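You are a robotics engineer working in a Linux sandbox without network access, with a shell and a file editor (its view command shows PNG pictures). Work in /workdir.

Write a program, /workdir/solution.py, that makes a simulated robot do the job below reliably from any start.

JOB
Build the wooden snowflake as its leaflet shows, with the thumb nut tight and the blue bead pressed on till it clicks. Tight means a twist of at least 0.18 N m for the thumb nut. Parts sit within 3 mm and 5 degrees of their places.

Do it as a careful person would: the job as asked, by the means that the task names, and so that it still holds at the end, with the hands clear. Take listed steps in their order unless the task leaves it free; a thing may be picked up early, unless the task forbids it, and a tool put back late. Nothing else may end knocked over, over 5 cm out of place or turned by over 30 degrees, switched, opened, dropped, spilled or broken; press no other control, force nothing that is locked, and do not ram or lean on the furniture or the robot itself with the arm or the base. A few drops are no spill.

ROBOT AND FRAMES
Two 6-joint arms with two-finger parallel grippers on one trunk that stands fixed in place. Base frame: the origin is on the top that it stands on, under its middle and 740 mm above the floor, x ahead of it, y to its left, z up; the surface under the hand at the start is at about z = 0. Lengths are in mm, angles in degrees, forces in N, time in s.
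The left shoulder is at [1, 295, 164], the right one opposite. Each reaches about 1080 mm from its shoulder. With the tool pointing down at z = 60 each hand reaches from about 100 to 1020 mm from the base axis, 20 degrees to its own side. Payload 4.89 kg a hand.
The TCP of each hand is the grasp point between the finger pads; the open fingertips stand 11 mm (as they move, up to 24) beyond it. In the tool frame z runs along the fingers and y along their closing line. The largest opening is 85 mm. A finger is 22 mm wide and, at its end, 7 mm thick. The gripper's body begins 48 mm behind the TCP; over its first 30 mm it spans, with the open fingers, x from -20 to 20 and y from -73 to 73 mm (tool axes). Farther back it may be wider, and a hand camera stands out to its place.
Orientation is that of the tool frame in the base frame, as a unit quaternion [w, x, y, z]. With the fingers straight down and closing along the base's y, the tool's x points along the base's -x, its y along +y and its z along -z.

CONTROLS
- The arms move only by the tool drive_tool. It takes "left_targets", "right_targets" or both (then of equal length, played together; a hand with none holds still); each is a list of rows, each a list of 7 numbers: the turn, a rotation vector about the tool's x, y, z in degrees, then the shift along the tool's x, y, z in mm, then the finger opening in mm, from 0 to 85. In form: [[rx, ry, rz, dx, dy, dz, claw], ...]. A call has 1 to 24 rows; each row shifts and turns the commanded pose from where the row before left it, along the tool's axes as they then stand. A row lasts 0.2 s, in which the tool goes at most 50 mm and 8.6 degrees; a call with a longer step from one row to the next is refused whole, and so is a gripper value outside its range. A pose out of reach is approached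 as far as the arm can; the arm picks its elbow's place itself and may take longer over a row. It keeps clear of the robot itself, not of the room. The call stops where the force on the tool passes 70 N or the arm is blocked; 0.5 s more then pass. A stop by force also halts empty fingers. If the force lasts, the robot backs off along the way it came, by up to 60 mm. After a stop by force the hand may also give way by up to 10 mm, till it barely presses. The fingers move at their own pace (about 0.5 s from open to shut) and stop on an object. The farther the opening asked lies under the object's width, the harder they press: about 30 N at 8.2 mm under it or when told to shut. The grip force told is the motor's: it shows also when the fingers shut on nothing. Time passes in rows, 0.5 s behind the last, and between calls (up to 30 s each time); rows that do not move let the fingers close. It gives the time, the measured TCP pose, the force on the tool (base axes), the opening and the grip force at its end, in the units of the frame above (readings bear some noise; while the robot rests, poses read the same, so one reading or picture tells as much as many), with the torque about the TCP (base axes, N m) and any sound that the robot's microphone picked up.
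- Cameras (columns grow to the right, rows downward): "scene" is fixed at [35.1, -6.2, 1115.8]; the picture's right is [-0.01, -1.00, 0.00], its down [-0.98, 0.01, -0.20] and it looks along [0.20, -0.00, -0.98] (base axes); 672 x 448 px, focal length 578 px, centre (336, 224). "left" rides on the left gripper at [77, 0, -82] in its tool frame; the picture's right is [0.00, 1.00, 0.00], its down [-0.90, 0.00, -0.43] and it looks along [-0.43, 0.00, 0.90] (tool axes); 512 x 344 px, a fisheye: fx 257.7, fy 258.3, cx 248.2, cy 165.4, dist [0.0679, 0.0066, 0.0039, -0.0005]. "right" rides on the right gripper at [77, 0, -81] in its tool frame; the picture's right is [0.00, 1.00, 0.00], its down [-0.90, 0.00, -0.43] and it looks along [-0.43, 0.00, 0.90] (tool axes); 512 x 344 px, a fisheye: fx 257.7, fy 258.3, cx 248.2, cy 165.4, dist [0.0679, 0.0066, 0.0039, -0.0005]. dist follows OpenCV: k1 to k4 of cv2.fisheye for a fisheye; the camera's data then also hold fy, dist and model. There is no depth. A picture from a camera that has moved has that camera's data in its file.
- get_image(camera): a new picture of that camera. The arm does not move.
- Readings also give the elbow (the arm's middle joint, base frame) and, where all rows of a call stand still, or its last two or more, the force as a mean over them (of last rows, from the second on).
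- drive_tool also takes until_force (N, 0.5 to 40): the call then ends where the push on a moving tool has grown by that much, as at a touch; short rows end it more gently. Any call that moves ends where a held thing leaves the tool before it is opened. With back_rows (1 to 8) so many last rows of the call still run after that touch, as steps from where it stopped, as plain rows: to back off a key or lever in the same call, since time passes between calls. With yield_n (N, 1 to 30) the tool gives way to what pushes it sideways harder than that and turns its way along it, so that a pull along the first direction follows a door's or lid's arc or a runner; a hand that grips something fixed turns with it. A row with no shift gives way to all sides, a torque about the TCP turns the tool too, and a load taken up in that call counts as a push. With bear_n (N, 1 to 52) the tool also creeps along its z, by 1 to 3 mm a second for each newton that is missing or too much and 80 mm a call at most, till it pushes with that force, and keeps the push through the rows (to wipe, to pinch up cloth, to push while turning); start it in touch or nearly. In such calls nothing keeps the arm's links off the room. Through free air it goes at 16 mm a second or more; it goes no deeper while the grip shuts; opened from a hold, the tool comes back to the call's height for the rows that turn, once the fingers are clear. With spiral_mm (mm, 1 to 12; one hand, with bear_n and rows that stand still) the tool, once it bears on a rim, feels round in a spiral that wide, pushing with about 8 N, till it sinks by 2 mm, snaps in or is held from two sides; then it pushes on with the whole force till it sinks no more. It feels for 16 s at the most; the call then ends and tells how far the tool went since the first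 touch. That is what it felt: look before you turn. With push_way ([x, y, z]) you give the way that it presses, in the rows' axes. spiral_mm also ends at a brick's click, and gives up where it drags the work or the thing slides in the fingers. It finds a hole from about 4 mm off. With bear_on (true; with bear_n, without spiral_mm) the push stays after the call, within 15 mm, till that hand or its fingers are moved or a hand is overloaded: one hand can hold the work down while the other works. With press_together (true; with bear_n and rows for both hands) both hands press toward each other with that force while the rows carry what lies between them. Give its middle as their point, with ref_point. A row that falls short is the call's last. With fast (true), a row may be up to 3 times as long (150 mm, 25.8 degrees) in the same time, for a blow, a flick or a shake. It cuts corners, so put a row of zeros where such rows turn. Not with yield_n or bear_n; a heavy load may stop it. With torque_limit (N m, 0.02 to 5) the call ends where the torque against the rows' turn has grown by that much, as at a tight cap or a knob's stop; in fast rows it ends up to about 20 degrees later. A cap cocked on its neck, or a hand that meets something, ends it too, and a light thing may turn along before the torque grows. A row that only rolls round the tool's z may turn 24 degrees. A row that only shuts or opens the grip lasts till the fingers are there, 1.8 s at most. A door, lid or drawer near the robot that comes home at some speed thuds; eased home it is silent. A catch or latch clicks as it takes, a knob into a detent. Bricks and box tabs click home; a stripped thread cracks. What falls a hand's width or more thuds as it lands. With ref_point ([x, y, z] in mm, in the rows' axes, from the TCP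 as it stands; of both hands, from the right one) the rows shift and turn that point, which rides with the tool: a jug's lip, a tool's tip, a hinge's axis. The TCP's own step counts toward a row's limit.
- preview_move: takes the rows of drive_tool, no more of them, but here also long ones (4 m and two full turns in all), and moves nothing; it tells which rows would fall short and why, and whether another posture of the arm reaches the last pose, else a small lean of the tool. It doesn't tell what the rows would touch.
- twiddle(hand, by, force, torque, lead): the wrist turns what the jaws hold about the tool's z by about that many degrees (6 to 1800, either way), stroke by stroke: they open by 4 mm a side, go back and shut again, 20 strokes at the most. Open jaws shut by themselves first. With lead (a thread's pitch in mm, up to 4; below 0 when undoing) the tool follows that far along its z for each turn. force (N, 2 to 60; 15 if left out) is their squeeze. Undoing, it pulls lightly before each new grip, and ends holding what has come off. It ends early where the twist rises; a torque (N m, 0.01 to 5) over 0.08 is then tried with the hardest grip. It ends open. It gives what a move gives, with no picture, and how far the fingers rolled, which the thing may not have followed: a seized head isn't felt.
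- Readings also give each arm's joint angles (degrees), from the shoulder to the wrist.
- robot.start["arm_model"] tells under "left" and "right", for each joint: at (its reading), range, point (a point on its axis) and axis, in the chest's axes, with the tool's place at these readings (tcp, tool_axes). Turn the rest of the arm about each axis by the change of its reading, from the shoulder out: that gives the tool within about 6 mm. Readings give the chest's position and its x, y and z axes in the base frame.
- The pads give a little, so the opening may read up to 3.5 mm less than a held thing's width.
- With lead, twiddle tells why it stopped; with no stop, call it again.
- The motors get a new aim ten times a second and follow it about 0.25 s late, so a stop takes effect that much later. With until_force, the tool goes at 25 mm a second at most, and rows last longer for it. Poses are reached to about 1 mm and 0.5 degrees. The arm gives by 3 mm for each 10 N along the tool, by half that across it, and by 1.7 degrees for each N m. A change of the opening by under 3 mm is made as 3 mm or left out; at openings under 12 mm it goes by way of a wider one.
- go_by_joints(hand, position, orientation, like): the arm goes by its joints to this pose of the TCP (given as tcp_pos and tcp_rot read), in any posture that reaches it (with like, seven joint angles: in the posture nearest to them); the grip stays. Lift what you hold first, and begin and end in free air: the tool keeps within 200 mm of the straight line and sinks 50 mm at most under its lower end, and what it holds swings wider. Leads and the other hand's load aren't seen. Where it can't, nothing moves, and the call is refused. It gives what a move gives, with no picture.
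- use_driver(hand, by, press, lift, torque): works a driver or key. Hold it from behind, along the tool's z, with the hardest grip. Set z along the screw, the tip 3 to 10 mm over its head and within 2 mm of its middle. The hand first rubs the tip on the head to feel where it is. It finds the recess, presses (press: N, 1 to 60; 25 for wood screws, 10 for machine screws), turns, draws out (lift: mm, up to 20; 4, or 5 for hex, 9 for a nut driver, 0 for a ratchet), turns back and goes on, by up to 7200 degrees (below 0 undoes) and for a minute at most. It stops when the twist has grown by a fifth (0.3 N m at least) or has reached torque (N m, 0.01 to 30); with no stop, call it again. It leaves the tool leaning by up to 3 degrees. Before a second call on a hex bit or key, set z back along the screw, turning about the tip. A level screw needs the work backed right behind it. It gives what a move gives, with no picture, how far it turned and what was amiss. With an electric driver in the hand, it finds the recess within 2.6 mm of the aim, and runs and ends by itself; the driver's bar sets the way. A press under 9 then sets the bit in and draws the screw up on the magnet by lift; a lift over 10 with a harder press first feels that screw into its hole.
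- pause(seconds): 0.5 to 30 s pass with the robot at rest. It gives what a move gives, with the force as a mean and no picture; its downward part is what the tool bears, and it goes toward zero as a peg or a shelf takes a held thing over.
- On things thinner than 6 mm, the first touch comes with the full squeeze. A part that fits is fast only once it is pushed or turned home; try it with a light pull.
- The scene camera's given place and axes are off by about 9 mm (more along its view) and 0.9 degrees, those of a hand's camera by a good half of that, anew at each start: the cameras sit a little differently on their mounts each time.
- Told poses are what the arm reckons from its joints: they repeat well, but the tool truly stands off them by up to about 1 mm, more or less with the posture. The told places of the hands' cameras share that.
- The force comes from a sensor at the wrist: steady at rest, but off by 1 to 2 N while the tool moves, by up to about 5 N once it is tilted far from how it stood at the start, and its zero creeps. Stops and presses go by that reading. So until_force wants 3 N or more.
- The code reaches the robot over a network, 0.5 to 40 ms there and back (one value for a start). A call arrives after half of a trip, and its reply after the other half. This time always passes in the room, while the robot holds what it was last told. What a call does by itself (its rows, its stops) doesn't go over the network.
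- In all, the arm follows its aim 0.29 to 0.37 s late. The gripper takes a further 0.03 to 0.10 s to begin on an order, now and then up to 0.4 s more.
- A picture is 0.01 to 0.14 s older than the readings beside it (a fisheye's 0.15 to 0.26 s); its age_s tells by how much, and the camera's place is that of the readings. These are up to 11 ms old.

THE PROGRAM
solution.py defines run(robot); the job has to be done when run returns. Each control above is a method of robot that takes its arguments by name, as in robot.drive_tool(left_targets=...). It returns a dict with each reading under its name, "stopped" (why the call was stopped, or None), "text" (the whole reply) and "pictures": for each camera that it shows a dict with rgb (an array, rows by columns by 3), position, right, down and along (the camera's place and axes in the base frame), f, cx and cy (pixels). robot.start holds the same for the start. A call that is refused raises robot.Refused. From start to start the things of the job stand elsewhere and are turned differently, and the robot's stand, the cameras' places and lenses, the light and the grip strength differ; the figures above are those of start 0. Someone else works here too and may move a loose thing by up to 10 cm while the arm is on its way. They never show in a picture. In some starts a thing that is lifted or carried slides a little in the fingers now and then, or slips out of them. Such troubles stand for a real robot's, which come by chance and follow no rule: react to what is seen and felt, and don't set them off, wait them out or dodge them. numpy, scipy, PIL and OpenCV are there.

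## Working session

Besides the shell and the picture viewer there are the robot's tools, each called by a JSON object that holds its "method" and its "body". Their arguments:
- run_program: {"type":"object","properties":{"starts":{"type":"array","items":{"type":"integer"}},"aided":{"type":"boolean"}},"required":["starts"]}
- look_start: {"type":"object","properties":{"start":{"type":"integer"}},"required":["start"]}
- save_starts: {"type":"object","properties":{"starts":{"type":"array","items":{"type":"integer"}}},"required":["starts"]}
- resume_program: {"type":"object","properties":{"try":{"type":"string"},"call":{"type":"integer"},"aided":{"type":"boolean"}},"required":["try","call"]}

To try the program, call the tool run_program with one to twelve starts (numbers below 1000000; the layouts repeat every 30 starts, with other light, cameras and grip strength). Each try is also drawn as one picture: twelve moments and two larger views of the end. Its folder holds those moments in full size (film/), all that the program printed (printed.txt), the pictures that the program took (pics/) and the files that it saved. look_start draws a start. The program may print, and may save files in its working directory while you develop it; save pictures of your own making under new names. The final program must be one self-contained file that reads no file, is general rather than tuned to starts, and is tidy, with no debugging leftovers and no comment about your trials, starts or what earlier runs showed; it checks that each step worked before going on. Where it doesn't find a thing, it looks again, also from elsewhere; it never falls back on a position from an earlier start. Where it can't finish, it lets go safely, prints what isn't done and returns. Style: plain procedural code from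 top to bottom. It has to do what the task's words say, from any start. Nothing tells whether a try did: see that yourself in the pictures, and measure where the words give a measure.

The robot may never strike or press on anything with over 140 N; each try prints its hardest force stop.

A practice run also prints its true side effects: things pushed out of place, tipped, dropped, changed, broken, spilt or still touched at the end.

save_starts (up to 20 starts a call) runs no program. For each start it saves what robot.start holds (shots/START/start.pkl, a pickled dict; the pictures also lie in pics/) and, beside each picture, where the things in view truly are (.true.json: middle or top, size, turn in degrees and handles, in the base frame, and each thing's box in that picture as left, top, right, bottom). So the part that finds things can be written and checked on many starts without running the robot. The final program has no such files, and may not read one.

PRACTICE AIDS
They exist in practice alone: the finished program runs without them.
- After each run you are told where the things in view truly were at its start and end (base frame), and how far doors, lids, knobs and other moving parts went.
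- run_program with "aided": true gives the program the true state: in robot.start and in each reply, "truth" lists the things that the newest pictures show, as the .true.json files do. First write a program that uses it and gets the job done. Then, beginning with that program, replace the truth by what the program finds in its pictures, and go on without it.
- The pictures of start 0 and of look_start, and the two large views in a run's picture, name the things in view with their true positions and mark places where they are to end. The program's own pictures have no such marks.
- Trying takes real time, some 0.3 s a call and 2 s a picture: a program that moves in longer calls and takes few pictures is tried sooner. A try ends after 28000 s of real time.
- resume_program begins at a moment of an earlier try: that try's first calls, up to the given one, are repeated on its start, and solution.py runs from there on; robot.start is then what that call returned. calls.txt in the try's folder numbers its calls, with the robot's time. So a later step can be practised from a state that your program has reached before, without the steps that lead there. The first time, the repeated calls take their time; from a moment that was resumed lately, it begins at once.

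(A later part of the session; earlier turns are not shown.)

```bash
cd /workdir && ls && cat mk.sh && ./mk.sh && wc -l solution.py && python dev/smoke.py 2>&1 | tail -5; grep -n "log(\|open(\|pickle\|dbg\|imwrite" solution.py | head -20; ls -d */ | head -100
```

```text
__pycache__
dev
mk.sh
pics
runs
shots
solution.py
src
src_019
src_021
src_025
src_035
src_044
src_047
src_049
src_052
src_054
start0
truth_list.py
#!/bin/bash
cd /workdir; cat src/p[1-8].py "$@" > solution.py; python -m py_compile solution.py
2066 solution.py
undefined set()
unused {'run'}
Stopping, because . Not done: long arms, short arms, cover, thumb nut, bead, last check.
reached first move
204:    log = np.log(cv2.GaussianBlur(rgb.astype(np.float32), (0, 0), 1.0) + 6)
260:    view["light"] = cv2.GaussianBlur(np.log(pale + 30), (0, 0), 0.5)
__pycache__/
dev/
pics/
runs/
shots/
src/
src_019/
src_021/
src_025/
src_035/
src_044/
src_047/
src_049/
src_052/
src_054/
start0/
```

```bash
cd /workdir && sed -n 1,520p solution.py
```

```text
"""Builds the wooden snowflake: long arms, short arms, cover, thumb nut, bead.

Lengths are in mm and angles in degrees. A thing on the table is a dict with
its "kind" and its "pose" (x, y, yaw); an arm's yaw points from tenon to head.
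A hand's pose is a pair of the TCP's position and the tool's axes (columns).
"""
import itertools
import re

import cv2
import numpy as np
from scipy import ndimage
from scipy.optimize import least_squares
from scipy.sparse.csgraph import dijkstra
from scipy.spatial.transform import Rotation


# ---------------------------------------------------------------- geometry

UP = np.array([0.0, 0.0, 1.0])


def unit(v):
    return v / np.linalg.norm(v, axis=-1, keepdims=True)


def wrap(angle, period=360.0):
    return (angle + period / 2) % period - period / 2


def heading(angle):
    a = np.radians(angle)
    return np.stack([np.cos(a), np.sin(a), 0 * a], -1)


def bearing(v):
    return np.degrees(np.arctan2(v[..., 1], v[..., 0]))


def turn(vector):
    """Rotation matrix of a rotation vector."""
    flat = np.radians(vector).reshape(-1, 3)
    return Rotation.from_rotvec(flat).as_matrix().reshape(*np.shape(vector), 3)


def turn_between(a, b):
    """The rotation vector, in a's own axes, that takes the axes a to b."""
    return np.degrees(Rotation.from_matrix(np.swapaxes(a, -1, -2) @ b).as_rotvec())


def point(xy, z=0.0):
    return np.asarray(xy, float)[..., :2] @ np.eye(2, 3) + z * UP


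def apart(a, b):
    return np.linalg.norm(point(a) - point(b), axis=-1)


def laid(points, pose):
    """Points of a part's own plane, with the part at this pose."""
    return np.asarray(points)[..., :2] @ turn(pose[2] * UP)[:2, :2].T + pose[:2]


def circle(radius, corners):
    return radius * heading(np.arange(corners) * 360 / corners)[:, :2]


def mirrored(half):
    half = np.array(half)
    return np.vstack([half * [1, -1], half[-2:0:-1]])


def arm_outline(flank, head_at, head_radius):
    head = [head_at, 0] + head_radius * heading(np.arange(-120, 121, 30))[:, :2]
    flank = np.array(flank)
    return np.vstack([flank * [1, -1], head, flank[::-1]])


def hub_outline():
    sectors = []
    for k in range(16):
        depth, inner, mouth = (43.58, 5.47, 4.11) if k % 2 else (34.57, 6.28, 4.13)
        corners = [(62.03, -mouth), (depth, -inner), (depth, inner), (62.03, mouth), (62.04, 12.34)]
        sectors.append(laid(corners, (0, 0, 22.5 * k)))
    return np.vstack(sectors)


# ---------------------------------------------------------------- the kit

OUTLINE = {
    "hub": hub_outline(),
    "long": arm_outline([(-58.67, 5.79), (-30.82, 3.61), (-30.82, 7.49), (-17.84, 15.44), (-5.8, 17.73),
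                         (6.13, 15.99), (20, 10.53), (33.96, 5.9)], 46.15, 12.52),
    "short": arm_outline([(-37.34, 4.97), (-18.27, 3.59), (-18.27, 5.28), (-7.55, 7.43), (0.52, 7.83),
                          (10.75, 6.41), (18.93, 4.88)], 27.52, 9.83),
    "cover": circle(54.9, 36),
    "nut": circle(13.8, 24),
    "bead": circle(9, 16),
    "lying bead": circle(9, 16),
    "hole": circle(3.3, 16)[::-1],
    "long pattern": mirrored([(-26.2, 0), (-18, 7.6), (-12, 11.5), (-6, 12.8), (2, 11.5), (14, 7.9), (24, 3.2),
                              (30.3, 0), (36, 6.4), (39, 7.7), (44, 6.6), (50, 3.8), (55.3, 0)]),
    "short pattern": mirrored([(-15, 0), (-10, 2.9), (-5, 4.6), (2, 4), (12, 1.8), (17.3, 0), (22, 5), (24, 5.6),
                               (28, 4.4), (34.7, 0)]),
}
DISCS = {    # each part as discs along its axis: place and radius
    "hub": [(0, 63.3)],
    "long": [(-53, 7), (-43, 5.5), (-32, 7), (-19, 15), (-6, 18), (8, 16), (22, 10), (33, 7), (46, 12.6)],
    "short": [(-32, 6), (-22, 5.5), (-12, 7), (0, 8), (12, 6.5), (27.5, 10)],
    "cover": [(0, 55)],
    "nut": [(0, 14)],
    "bead": [(0, 9)],
    "lying bead": [(0, 12)],
}
SKIN = {"bead": np.vstack([np.c_[circle(radius, 24), np.full(24, z)]
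                           for radius, z in [(8.8, 0), *(9 * heading(np.arange(0, 90, 12))[:, :2] + [0, 9])]])}
SKIN["lying bead"] = (SKIN["bead"] - 9 * UP) @ turn([0, -90, 0]) + 9 * UP    # its yaw points to its dome
FACE = dict.fromkeys([*OUTLINE, "flake"], 12) | dict.fromkeys(SKIN, 9) | {"cover": 4}    # the outline's height
TOP = {"long": 12, "short": 12, "cover": 16, "nut": 12, "bead": 18}
COUNT = {"hub": 1, "long": 8, "short": 8, "cover": 1, "nut": 1, "bead": 1}
SYMMETRY = dict.fromkeys(OUTLINE, 360) | {"hub": 45, "flake": 45, "cover": 0, "nut": 0, "bead": 0, "hole": 0}
ARMS = ("long", "short")
LENGTH = {"long": 117.3, "short": 74.7}
SEAT = {"long": 93.7, "short": 81.4}    # from the stud to the middle of a fitted arm
PLAY = 0.8    # an arm goes in this far out of its seat, to clear the pocket's end
FLAKE_RADIUS, STUD_TOP = 153, 50.0


def pocket_kind(pocket):
    return "short" if pocket % 2 else "long"


def pocket_pose(hub, pocket, out=0.0):
    """Where the arm of this pocket lies, or would lie if drawn out by so much."""
    yaw = hub[..., 2] + 22.5 * pocket
    return point(hub) + (SEAT[pocket_kind(pocket)] + out) * heading(yaw) + yaw[..., None] * UP


def contour(corners, step=1.5, trim=1.0):
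    """Points along an outline, clear of its corners, and the outward normals there."""
    points, normals = [], []
    for a, b in zip(corners, np.roll(corners, -1, 0)):
        length = np.linalg.norm(b - a)
        count = int((length - 2 * trim) / step) + 1
        shares = np.linspace(trim, length - trim, count) / length if count > 1 else [0.5]
        points += [[*(a + s * (b - a)), 0] for s in shares]
        normals += [[(b - a)[1] / length, (a - b)[0] / length, 0]] * len(shares)
    return np.array(points), np.array(normals)


def outside_hub(kind):
    """Which points of an arm's contour stand clear of the hub once the arm is fitted."""
    return CONTOUR[kind][0][:, 0] > 65 - SEAT[kind]


def flake_contour():
    """The contour of all sixteen arms in the hub's frame, and the pocket that each point belongs to."""
    points, normals, pockets = [], [], []
    for pocket in range(16):
        kind, spin = pocket_kind(pocket), turn(22.5 * pocket * UP)
        along, outward = (a[outside_hub(kind)][::2] for a in CONTOUR[kind])
        points += list((along + [SEAT[kind] + PLAY, 0, 0]) @ spin.T)
        normals += list(outward @ spin.T)
        pockets += [pocket] * len(along)
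    return (np.array(points), np.array(normals)), np.array(pockets)


def face_contour(kind):
    """An arm's contour together with the inner edge of its engraved pattern."""
    points, normals = CONTOUR[kind + " pattern"]
    return np.vstack([points - 0.55 * normals, CONTOUR[kind][0]]), np.vstack([normals, CONTOUR[kind][1]])


CONTOUR = {kind: contour(corners) for kind, corners in OUTLINE.items()}
CONTOUR.update({kind + " pattern": face_contour(kind) for kind in ARMS})
CONTOUR["flake"], POCKET_OF = flake_contour()


def discs(kind, pose):
    """The part's footprint at one pose or at many: x, y and radius of each disc."""
    pose = np.asarray(pose, float)[..., None, :]
    along, radius = np.array(DISCS[kind], float).T
    middles = pose[..., :2] + along[:, None] * heading(pose[..., 2])[..., :2]
    return np.concatenate([middles, 0 * middles[..., :1] + radius[:, None]], -1)


def gap(a, b):
    """The least free distance between two sets of discs or balls, or between many such sets."""
    p, q = a[..., :-1], b[..., :-1]
    squares = (p * p).sum(-1)[..., :, None] + (q * q).sum(-1)[..., None, :] - 2 * p @ np.swapaxes(q, -1, -2)
    between = np.sqrt(np.abs(squares)) - a[..., :, None, -1] - b[..., None, :, -1]
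    return between.min((-1, -2), initial=1e3)


def fingertip(width):
    """How far the fingertips stand beyond the TCP at this opening."""
    return np.sqrt(57.5 ** 2 - (width / 2 - 5.5) ** 2) - 33


# ---------------------------------------------------------------- pictures

def colour_measures(rgb):
    """How green and how blue each pixel is, whatever its brightness."""
    log = np.log(cv2.GaussianBlur(rgb.astype(np.float32), (0, 0), 1.0) + 6)
    return log[..., 1] - (log[..., 0] + log[..., 2]) / 2, log[..., 2] - log[..., 0]


def mat_colour(rgb):
    """The mat's two colour measures as this camera renders them."""
    green, blue = colour_measures(rgb)
    mat = (green > 0.09) & (rgb[..., 1] > 50)
    return np.median(green[mat]), np.median(blue[mat])


def aim(view, mount):
    """Corrects the camera's told place by a shift and a turn on its mount."""
    position, axes = view["told"]
    view["position"] = position + axes @ mount[:3]
    view["axes"] = axes @ turn(mount[3:6])


def project(view, points):
    local = (points - view["position"]) @ view["axes"]
    radius = np.hypot(local[..., 0], local[..., 1]) + 1e-9
    angle = np.minimum(np.arctan2(radius, local[..., 2]), 1.5)
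    bent = angle * np.polyval([*view["dist"][::-1], 1], angle ** 2)
    return view["centre"] + view["focal"] * local[..., :2] * (bent / radius)[..., None]


def make_view(picture, pose, width, mount, colour):
    """A hand camera's picture with its geometry and the layers that the searches use."""
    left, _, right = np.linalg.svd(np.array([picture["right"], picture["down"], picture["along"]]).T)
    view = {"told": (np.array(picture["position"], float), left @ right), "dist": np.array(picture["dist"]),
            "centre": np.array([picture["cx"], picture["cy"]]), "focal": np.array([picture["f"], picture["fy"]]),
            "pose": pose}
    aim(view, mount)

    rgb = np.asarray(picture["rgb"], np.float32)
    clear = np.zeros(rgb.shape[:2], np.uint8)
    clear[3:-26, 3:-3] = 1
    tip = fingertip(width)
    for side, (x, y, z) in itertools.product((-1, 1), ((12, 10, (tip - 38, tip + 1)), (16, 32, (-70, tip - 27)))):
        box = np.array(list(itertools.product((-x, x), (side * (width / 2 - 0.5), side * (width / 2 + y)), z)))
        corners = project(view, pose[0] + box @ pose[1].T)
        cv2.fillConvexPoly(clear, cv2.convexHull(corners.round().astype(np.int32)), 0)

    green, blue = colour_measures(rgb)
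    green, blue = green - colour[0], blue - colour[1]
    mat = (green > -0.075) & (blue > -0.17) & (blue < 0.12) & (rgb[..., 1] > 25) & (rgb[..., 0] < 238)
    light = (rgb[..., 0] + rgb[..., 2]) / 2
    weight = cv2.erode(mat.astype(np.float32), np.ones((5, 5))) + 1e-9
    level = [cv2.GaussianBlur(layer, (0, 0), 12) + 0.01 * layer.mean() for layer in (light * weight, weight)]
    view["clear"] = clear.astype(np.float32)
    view["mat"] = mat.astype(np.float32)
    view["sure mat"] = cv2.erode(view["mat"], np.ones((3, 3)))
    brighter = (light * level[1] / level[0]).astype(np.float32)
    view["wood"] = np.clip((brighter - 1.05) / 0.3, 0, 1) * ~mat
    view["blue"] = np.clip(np.minimum((blue - green) / 0.3, (blue - 0.04) / 0.14), 0, 1).astype(np.float32)
    pale = np.maximum(1.3 * rgb[..., 2] - 0.3 * rgb[..., 0], 0)    # low for the parts' brown sides, as for the mat
    view["light"] = cv2.GaussianBlur(np.log(pale + 30), (0, 0), 0.5)
    view["other"] = -green
    view["solid"] = 1 - view["mat"]
    lines = cv2.morphologyEx(view["light"], cv2.MORPH_BLACKHAT, np.ones((5, 5)))
    view["dots"] = np.clip(cv2.morphologyEx(view["light"], cv2.MORPH_BLACKHAT, np.ones((11, 11))) / 0.5, 0, 1)
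    view["lines"] = np.clip(cv2.dilate(lines, cv2.getStructuringElement(cv2.MORPH_CROSS, (3, 3))) / 0.15, 0, 1)
    return view


def sample(view, layer, pixels):
    """A layer's values at these pixels, zero outside the picture."""
    flat = pixels.reshape(-1, 2)
    return ndimage.map_coordinates(view[layer], flat.T[::-1], order=1).reshape(pixels.shape[:-1])


def grid(xs, ys, z):
    return np.stack(np.broadcast_arrays(xs[:, None], ys[None, :], float(z)), -1)


# ---------------------------------------------------------------- finding and measuring parts

CLOSE = 270    # up to this distance a picture shows the engraving


def stencil(outlines, yaw, cell, lined):
    """Weights that give a layer's mean inside these outlines, or on them if lined, less its mean just beside."""
    half = int((max(np.linalg.norm(o, axis=1).max() for o in outlines) + 5) / cell) + 2
    size, fine = 2 * half + 1, 3
    inside = np.zeros((size * fine, size * fine), np.uint8)
    for outline in outlines:
        corners = (laid(outline, (0, 0, yaw))[:, ::-1] / cell + half + 0.5) * fine - 0.5
        corners = [(corners * 16).round().astype(np.int32)]
        if lined:
            cv2.polylines(inside, corners, True, 1, shift=4)
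        else:
            cv2.fillPoly(inside, corners, 1, shift=4)
    away = cv2.distanceTransform(1 - inside, cv2.DIST_L2, 3) * cell / fine
    parts = [cv2.resize(m.astype(np.float32), (size, size), interpolation=cv2.INTER_AREA)
             for m in (inside, (away > (2 if lined else 0.5)) & (away < 5))]
    return parts[0] / parts[0].sum() - parts[1] / parts[1].sum()


def match(view, kind, low, high, cell, outlines=None, height=None):
    """Poses between the corners low and high where the picture looks like this part, best first."""
    xs, ys = np.arange(low[0], high[0], cell), np.arange(low[1], high[1], cell)
    pixels = project(view, grid(xs, ys, height or FACE[kind]))
    name = {"nut": "solid", "bead": "blue", "pattern": "lines", "hole": "dots"}.get(kind.split()[-1], "wood")
    layer = sample(view, name, pixels)
    if name == "wood":
        layer = np.roll(cv2.morphologyEx(layer, cv2.MORPH_CLOSE, np.ones((2, 2)), anchor=(0, 0)), (1, 1), (0, 1))
    layer = (layer - 0.5) * sample(view, "clear", pixels)
    best, yaws = np.full(layer.shape, -1.0), np.zeros(layer.shape)
    for yaw in np.arange(0, 360 if outlines else SYMMETRY[kind] or 1, 3 if outlines or cell < 2 else 5):
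        weights = stencil(outlines or [OUTLINE[kind]], yaw, cell, name == "lines")
        score = cv2.filter2D(layer, -1, weights, borderType=cv2.BORDER_CONSTANT)
        yaws[score > best] = yaw
        best = np.maximum(best, score)
    least = {"blue": 0.3, "lines": 0.35}.get(name, 0.45)
    rows, columns = np.nonzero((best == ndimage.maximum_filter(best, int(20 / cell))) & (best > least))
    return np.c_[xs[rows], ys[columns], yaws[rows, columns]][np.argsort(-best[rows, columns])]


def posed(points, pose):
    """Points of a part's face at a full pose: x, y, yaw, height, pitch, roll."""
    axes = turn(pose[2] * UP) @ turn([pose[5], pose[4], 0])
    return points @ axes.T + [pose[0], pose[1], pose[3]]


def find_edges(view, layer, points, normals, pose, reach):
    """Where the layer drops near each contour point: the pixel, the way across and whether it is usable."""
    at = project(view, posed(points, pose))
    along = project(view, posed(points + 0.2 * np.cross(UP, normals), pose)) - at
    across = unit(np.stack([-along[:, 1], along[:, 0]], -1))
    steps = np.arange(-reach - 1.5, reach + 1.51, 0.25)
    line = at[:, None] + steps[:, None] * across[:, None]
    values = sample(view, layer, line)
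    drop = values[:, :-4] - values[:, 4:]
    rows = np.arange(len(points))
    peak = np.argmax(drop[:, 4:-4], 1) + 4
    around = peak[:, None] + np.arange(-4, 5)
    weight = np.clip(drop[rows[:, None], around] - drop[rows, peak][:, None] / 2, 1e-9, None)
    offset = (weight * steps[2:-2][around]).sum(1) / weight.sum(1)
    visible = sample(view, "clear", line[:, [4, -5]]).min(1) > 0.99
    sharp = (drop[rows, peak] > (0.045 if layer == "light" else 0.02)) & (np.abs(offset) < reach - 0.1)
    return at + offset[:, None] * across, across, visible, visible & sharp


def fit_outline(view, kind, pose, height=None, slack=1e-3, keep=None, reaches=(5, 3, 2, 1.5)):
    """Fits a part's outline to the picture's edges.

    Returns the full pose, the share of the contour that is in view and the share of that which fits.
    slack is how far height, pitch and roll may stray; keep picks contour points.
    """
    layer = "other" if kind == "nut" else "light"
    points, normals = CONTOUR[kind]
    if keep is not None:
        points, normals = points[keep], normals[keep]
    first = np.array([*pose[:3], FACE[kind] if height is None else height, 0, 0, 0.25], float)
    spread = np.array([20, 20, 20 if SYMMETRY[kind] else 1e-3, slack, slack, slack / 2, 0.5])
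    full = first.copy()
    for reach in reaches:
        edges, across, visible, usable = find_edges(view, layer, points, normals, full, reach)

        def misfit(q):
            return ((edges - project(view, posed(points, q))) * across).sum(1) - q[6]

        for _ in range(4):
            error = misfit(full)
            slope = np.array([error - misfit(full + step) for step in 0.01 * np.eye(7)]).T / 0.01
            weight = usable / (1 + (error / (0.2 * reach)) ** 2) / 0.6 ** 2
            full += np.linalg.solve((slope.T * weight) @ slope + np.diag(spread ** -2.0),
                                    (slope.T * weight) @ error + (first - full) / spread ** 2)
    fitting = usable & (np.abs(misfit(full)) < 0.7)
    return full[:6], visible.mean(), fitting.sum() / max(visible.sum(), 1)


def fit_bead(view, kind, pose, base=0.0):
    """Fits the bead's silhouette to the blue patch there; returns what fit_outline returns."""
    middle = project(view, point(pose, base + 9))
    around = middle + np.vstack([circle(radius, 8) for radius in (1, 3, 5)])
    labels, count = ndimage.label(view["blue"] > max(0.3, sample(view, "blue", around).max() / 2))
    pixels = np.argwhere(labels)[:, ::-1]
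    if not count:
        return np.r_[pose, base, 0, 0], 0.0, 0.0
    column, row = pixels[np.argmin(np.linalg.norm(pixels - middle, axis=1))]
    patch = np.argwhere(labels == labels[row, column])[:, ::-1]
    ways = heading(np.arange(0, 360, 15))[:, :2].T

    def skin(q):
        return project(view, posed(SKIN[kind], [*q, base, 0, 0]))

    def misfit(q):
        excess = (patch @ ways).max(0) - (skin(q) @ ways).max(0)
        return excess - np.clip(excess.mean(), -0.5, 0.6)    # less what blur accounts for

    starts = [point(pose, yaw) for yaw in range(0, SYMMETRY[kind] or 1, 60)]
    results = [least_squares(misfit, start, bounds=(start - [8, 8, 40], start + [8, 8, 40])) for start in starts]
    best = min(results, key=lambda result: result.cost)
    return np.r_[best.x, base, 0, 0], sample(view, "clear", skin(best.x)).mean(), np.exp(-best.fun ** 2 / 2.3).mean()


def engraved(view, kind, full):
    """What share of an arm's pattern the picture shows, with the arm at this full pose."""
    return sample(view, "lines", project(view, posed(contour(OUTLINE[kind + " pattern"])[0], full))).mean()


def looks_right(view, kind, full):
    """Tells the nut by its hole, the bead by its colour and, from close by, an arm's face by its pattern."""
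    def ring(layer, radius):
        return np.median(sample(view, layer, project(view, point(circle(radius, 12) + full[:2], FACE[kind]))))

    if kind in ARMS:
        return np.linalg.norm(point(full) - view["position"]) > CLOSE or engraved(view, kind, full) > 0.3
    if kind == "nut":
        return ring("light", 1.2) < ring("light", 8.5) - 0.12
    if kind == "lying bead" and fit_bead(view, "bead", full[:3])[2] > 0.9:    # it may as well be standing
        return False
    return kind not in SKIN or ring("blue", 4.5) > 0.65


def mat_around(view, kind, pose):
    """What share of a part's surroundings is mat."""
    hull = cv2.convexHull(OUTLINE[kind].astype(np.float32))[:, 0]
    points, normals = contour(hull, 5)
    pixels = project(view, posed(points + 14 * normals, [*pose, 0, 0, 0]))
    clear = sample(view, "clear", pixels)
    return sample(view, "mat", pixels) @ clear / max(clear.sum(), 1)


def detect(view, kinds, taken):
    """The parts that lie flat and well in view, apart from the discs in taken."""
    place = view["position"]
    extent = min(1.7 * place[2], 520)
    cells = grid(place[0] + np.arange(-extent, extent, 10), place[1] + np.arange(-extent, extent, 10), 0)
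    near = np.linalg.norm(cells[..., :2] - place[:2], axis=-1) < extent
    cells = cells[near & (sample(view, "mat", project(view, cells)) > 0.5)]
    things = []
    for kind in kinds if len(cells) else ():
        for pose in match(view, kind, cells.min(0) - 10, cells.max(0) + 10, 2.0):
            distance = np.linalg.norm(point(pose) - place)
            if gap(discs(kind, pose), taken) < -5 or mat_around(view, kind, pose) < (0.5 if distance < CLOSE else 0.7):
                continue
            if kind in SKIN:
                full, visible, fitting = fit_bead(view, kind, pose)
            else:
                reach = np.clip(900 / distance, 2.2, 5)
                _, visible, fitting = fit_outline(view, kind, pose, slack=3, reaches=(reach, reach, 2.5, 2, 1.5))
                full = fit_outline(view, kind, pose, reaches=(reach, reach, 2.5, 2))[0]
            if visible > 0.85 and fitting > 0.75 and looks_right(view, kind, full):
                things.append({"kind": kind, "pose": full[:3], "distance": distance})
                taken = np.vstack([taken, discs(kind, full[:3])])
    return things


def sight_lines(view, kind, place):
    """The ways from the camera to both ends of each arm near this place that shows its face, at whatever height."""
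    ends, lines = np.outer([-0.5, 0.5], [LENGTH[kind], 0, 0]), []
    for height in (15, 24):
        for pose in match(view, kind + " pattern", place - 170, place + 170, 1.25, height=height)[:16]:
            full, visible, fitting = fit_outline(view, kind + " pattern", pose, height, 12, reaches=(3, 3, 2.5, 2, 1.5))
            if visible > 0.85 and fitting > 0.6 and engraved(view, kind, full) > 0.7:
                lines.append(unit(posed(ends, full) - view["position"]))
    return lines


def round_sight_lines(view, kind, place):
    """The same for a round part, whose two ends are one: the bead's middle, or a hole with a plain face around it."""
    lines = []
    for pose in match(view, "bead" if kind == "bead" else "hole", place - 170, place + 170, 1.0, height=18)[:16]:
        if kind == "bead":
            full, visible, fitting = fit_bead(view, kind, pose, 9)
        else:
            full, visible, fitting = fit_outline(view, "hole", pose, 18, reaches=(3, 2.5, 2))
            face = sample(view, "light", project(view, point(circle(8, 48) + full[:2], 18)))
            fitting *= np.ptp(face) < 0.25
        if visible > 0.85 and fitting > 0.6:
            lines.append([unit(point(full, 18) - view["position"])] * 2)
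    return lines


def detect_faces(views, kind, place):
    """The parts near this place that lie face up, also on top of others, with the heights of their two ends."""
    cameras, parts = np.array([view["position"] for view in views]), []
    finder = sight_lines if kind in ARMS else round_sight_lines
    for lines in itertools.product(*(finder(view, kind, place) for view in views)):
        across = np.eye(3) - np.einsum("vei,vej->evij", lines, lines)
        ends = np.linalg.solve(across.sum(1), np.einsum("evij,vj->ei", across, cameras)[..., None])[..., 0]
        miss = np.abs(np.einsum("evij,evj->evi", across, ends[:, None] - cameras)).max()
        error = miss + abs(np.linalg.norm(ends[1] - ends[0]) - LENGTH.get(kind, 0)) / 2
        if error < 2.5 and 5 < ends[:, 2].min() and ends[:, 2].max() < 50:
            pose = np.array([*ends.mean(0)[:2], bearing(ends[1] - ends[0])])
            parts.append({"kind": kind, "pose": pose, "tops": ends[:, 2] + 9 * (kind == "bead"), "error": error})
    return sorted(parts, key=lambda part: part["error"])


def detect_bars(views, place, taken):
    """The poses of things on the mat, apart from the discs in taken, that are as long as a short arm and as slim."""
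    cells = grid(place[0] + np.arange(-170, 170), place[1] + np.arange(-170, 170), 8)
    solid = gap(np.concatenate([cells[..., :2], np.ones((340, 340, 1))], -1)[..., None, :], taken) > 2
    clear = np.ones_like(solid)
    for view in views:
        solid &= sample(view, "solid", project(view, cells)) > 0.5
        clear &= sample(view, "clear", project(view, cells)) > 0.99
    labels, count = ndimage.label(ndimage.binary_opening(solid, np.ones((4, 4))))
    poses = []
    for patch in (labels == label for label in range(1, count + 1)):
        middle, sides, _ = cv2.minAreaRect(cells[patch][:, :2].astype(np.float32))
        if clear[patch].all() and abs(max(sides) - LENGTH["short"]) < 8 and 8 < min(sides) < 26:
            spread = cells[patch][:, :2] - cells[patch][:, :2].mean(0)
            poses.append(np.array([*middle, bearing(np.linalg.eigh(spread.T @ spread)[1][:, 1])]))
    return poses


# ---------------------------------------------------------------- the room

HANDS = ("left", "right")
CELL = 5.0
MAP_X, MAP_Y = np.arange(-60, 1000, CELL), np.arange(-1300, 1100, CELL)
MAP = grid(MAP_X, MAP_Y, 0)
LEAFLET_DEPTH, LEAFLET_HEIGHT, LEAFLET_LEAN = 195, 275, 29
CLUTTER_HEIGHT = 65
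```

```bash
cd /workdir && ls runs | tail -20; ls runs/$(ls runs | tail -1)
```

```text
052_start113
052_start114
052_start115
052_start116
052_start117
052_start118
053_start118
053_start52
054_start119
054_start120
054_start121
054_start122
054_start123
054_start124
054_start125
054_start126
054_start127
054_start128
054_start129
054_start130
calls.txt
film
film.png
log.txt
pics
printed.txt
s00025.5.pkz
s00055.0.pkz
s00086.4.pkz
s00230.7.pkz
s00256.3.pkz
s00278.8.pkz
s00305.3.pkz
s00330.6.pkz
s00371.9.pkz
s00421.2.pkz
s00506.8.pkz
s00540.4.pkz
s00566.3.pkz
s00599.9.pkz
s00630.2.pkz
s00731.2.pkz
s00788.2.pkz
s00821.9.pkz
s00872.3.pkz
s00897.9.pkz
s00928.9.pkz
s00959.6.pkz
s01232.6.pkz
s01270.0.pkz
s01276.2.pkz
solution.py
v1.pkl
v10.pkl
v100.pkl
v101.pkl
v102.pkl
v103.pkl
v104.pkl
v105.pkl
v106.pkl
v107.pkl
v108.pkl
v109.pkl
v11.pkl
v110.pkl
v12.pkl
v13.pkl
v14.pkl
v15.pkl
v16.pkl
v17.pkl
v18.pkl
v19.pkl
v2.pkl
v20.pkl
v21.pkl
v22.pkl
v23.pkl
v24.pkl
v25.pkl
v26.pkl
v27.pkl
v28.pkl
v29.pkl
v3.pkl
v30.pkl
v31.pkl
v32.pkl
v33.pkl
v34.pkl
v35.pkl
v36.pkl
v37.pkl
v38.pkl
v39.pkl
v4.pkl
v40.pkl
v41.pkl
v42.pkl
v43.pkl
v44.pkl
v45.pkl
v46.pkl
v47.pkl
v48.pkl
v49.pkl
v5.pkl
v50.pkl
v51.pkl
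v52.pkl
v53.pkl
v54.pkl
v55.pkl
v56.pkl
v57.pkl
v58.pkl
v59.pkl
v6.pkl
v60.pkl
v61.pkl
v62.pkl
v63.pkl
v64.pkl
v65.pkl
v66.pkl
v67.pkl
v68.pkl
v69.pkl
v7.pkl
v70.pkl
v71.pkl
v72.pkl
v73.pkl
v74.pkl
v75.pkl
v76.pkl
v77.pkl
v78.pkl
v79.pkl
v8.pkl
v80.pkl
v81.pkl
v82.pkl
v83.pkl
v84.pkl
v85.pkl
v86.pkl
v87.pkl
v88.pkl
v89.pkl
v9.pkl
v90.pkl
v91.pkl
v92.pkl
v93.pkl
v94.pkl
v95.pkl
v96.pkl
v97.pkl
v98.pkl
v99.pkl
```

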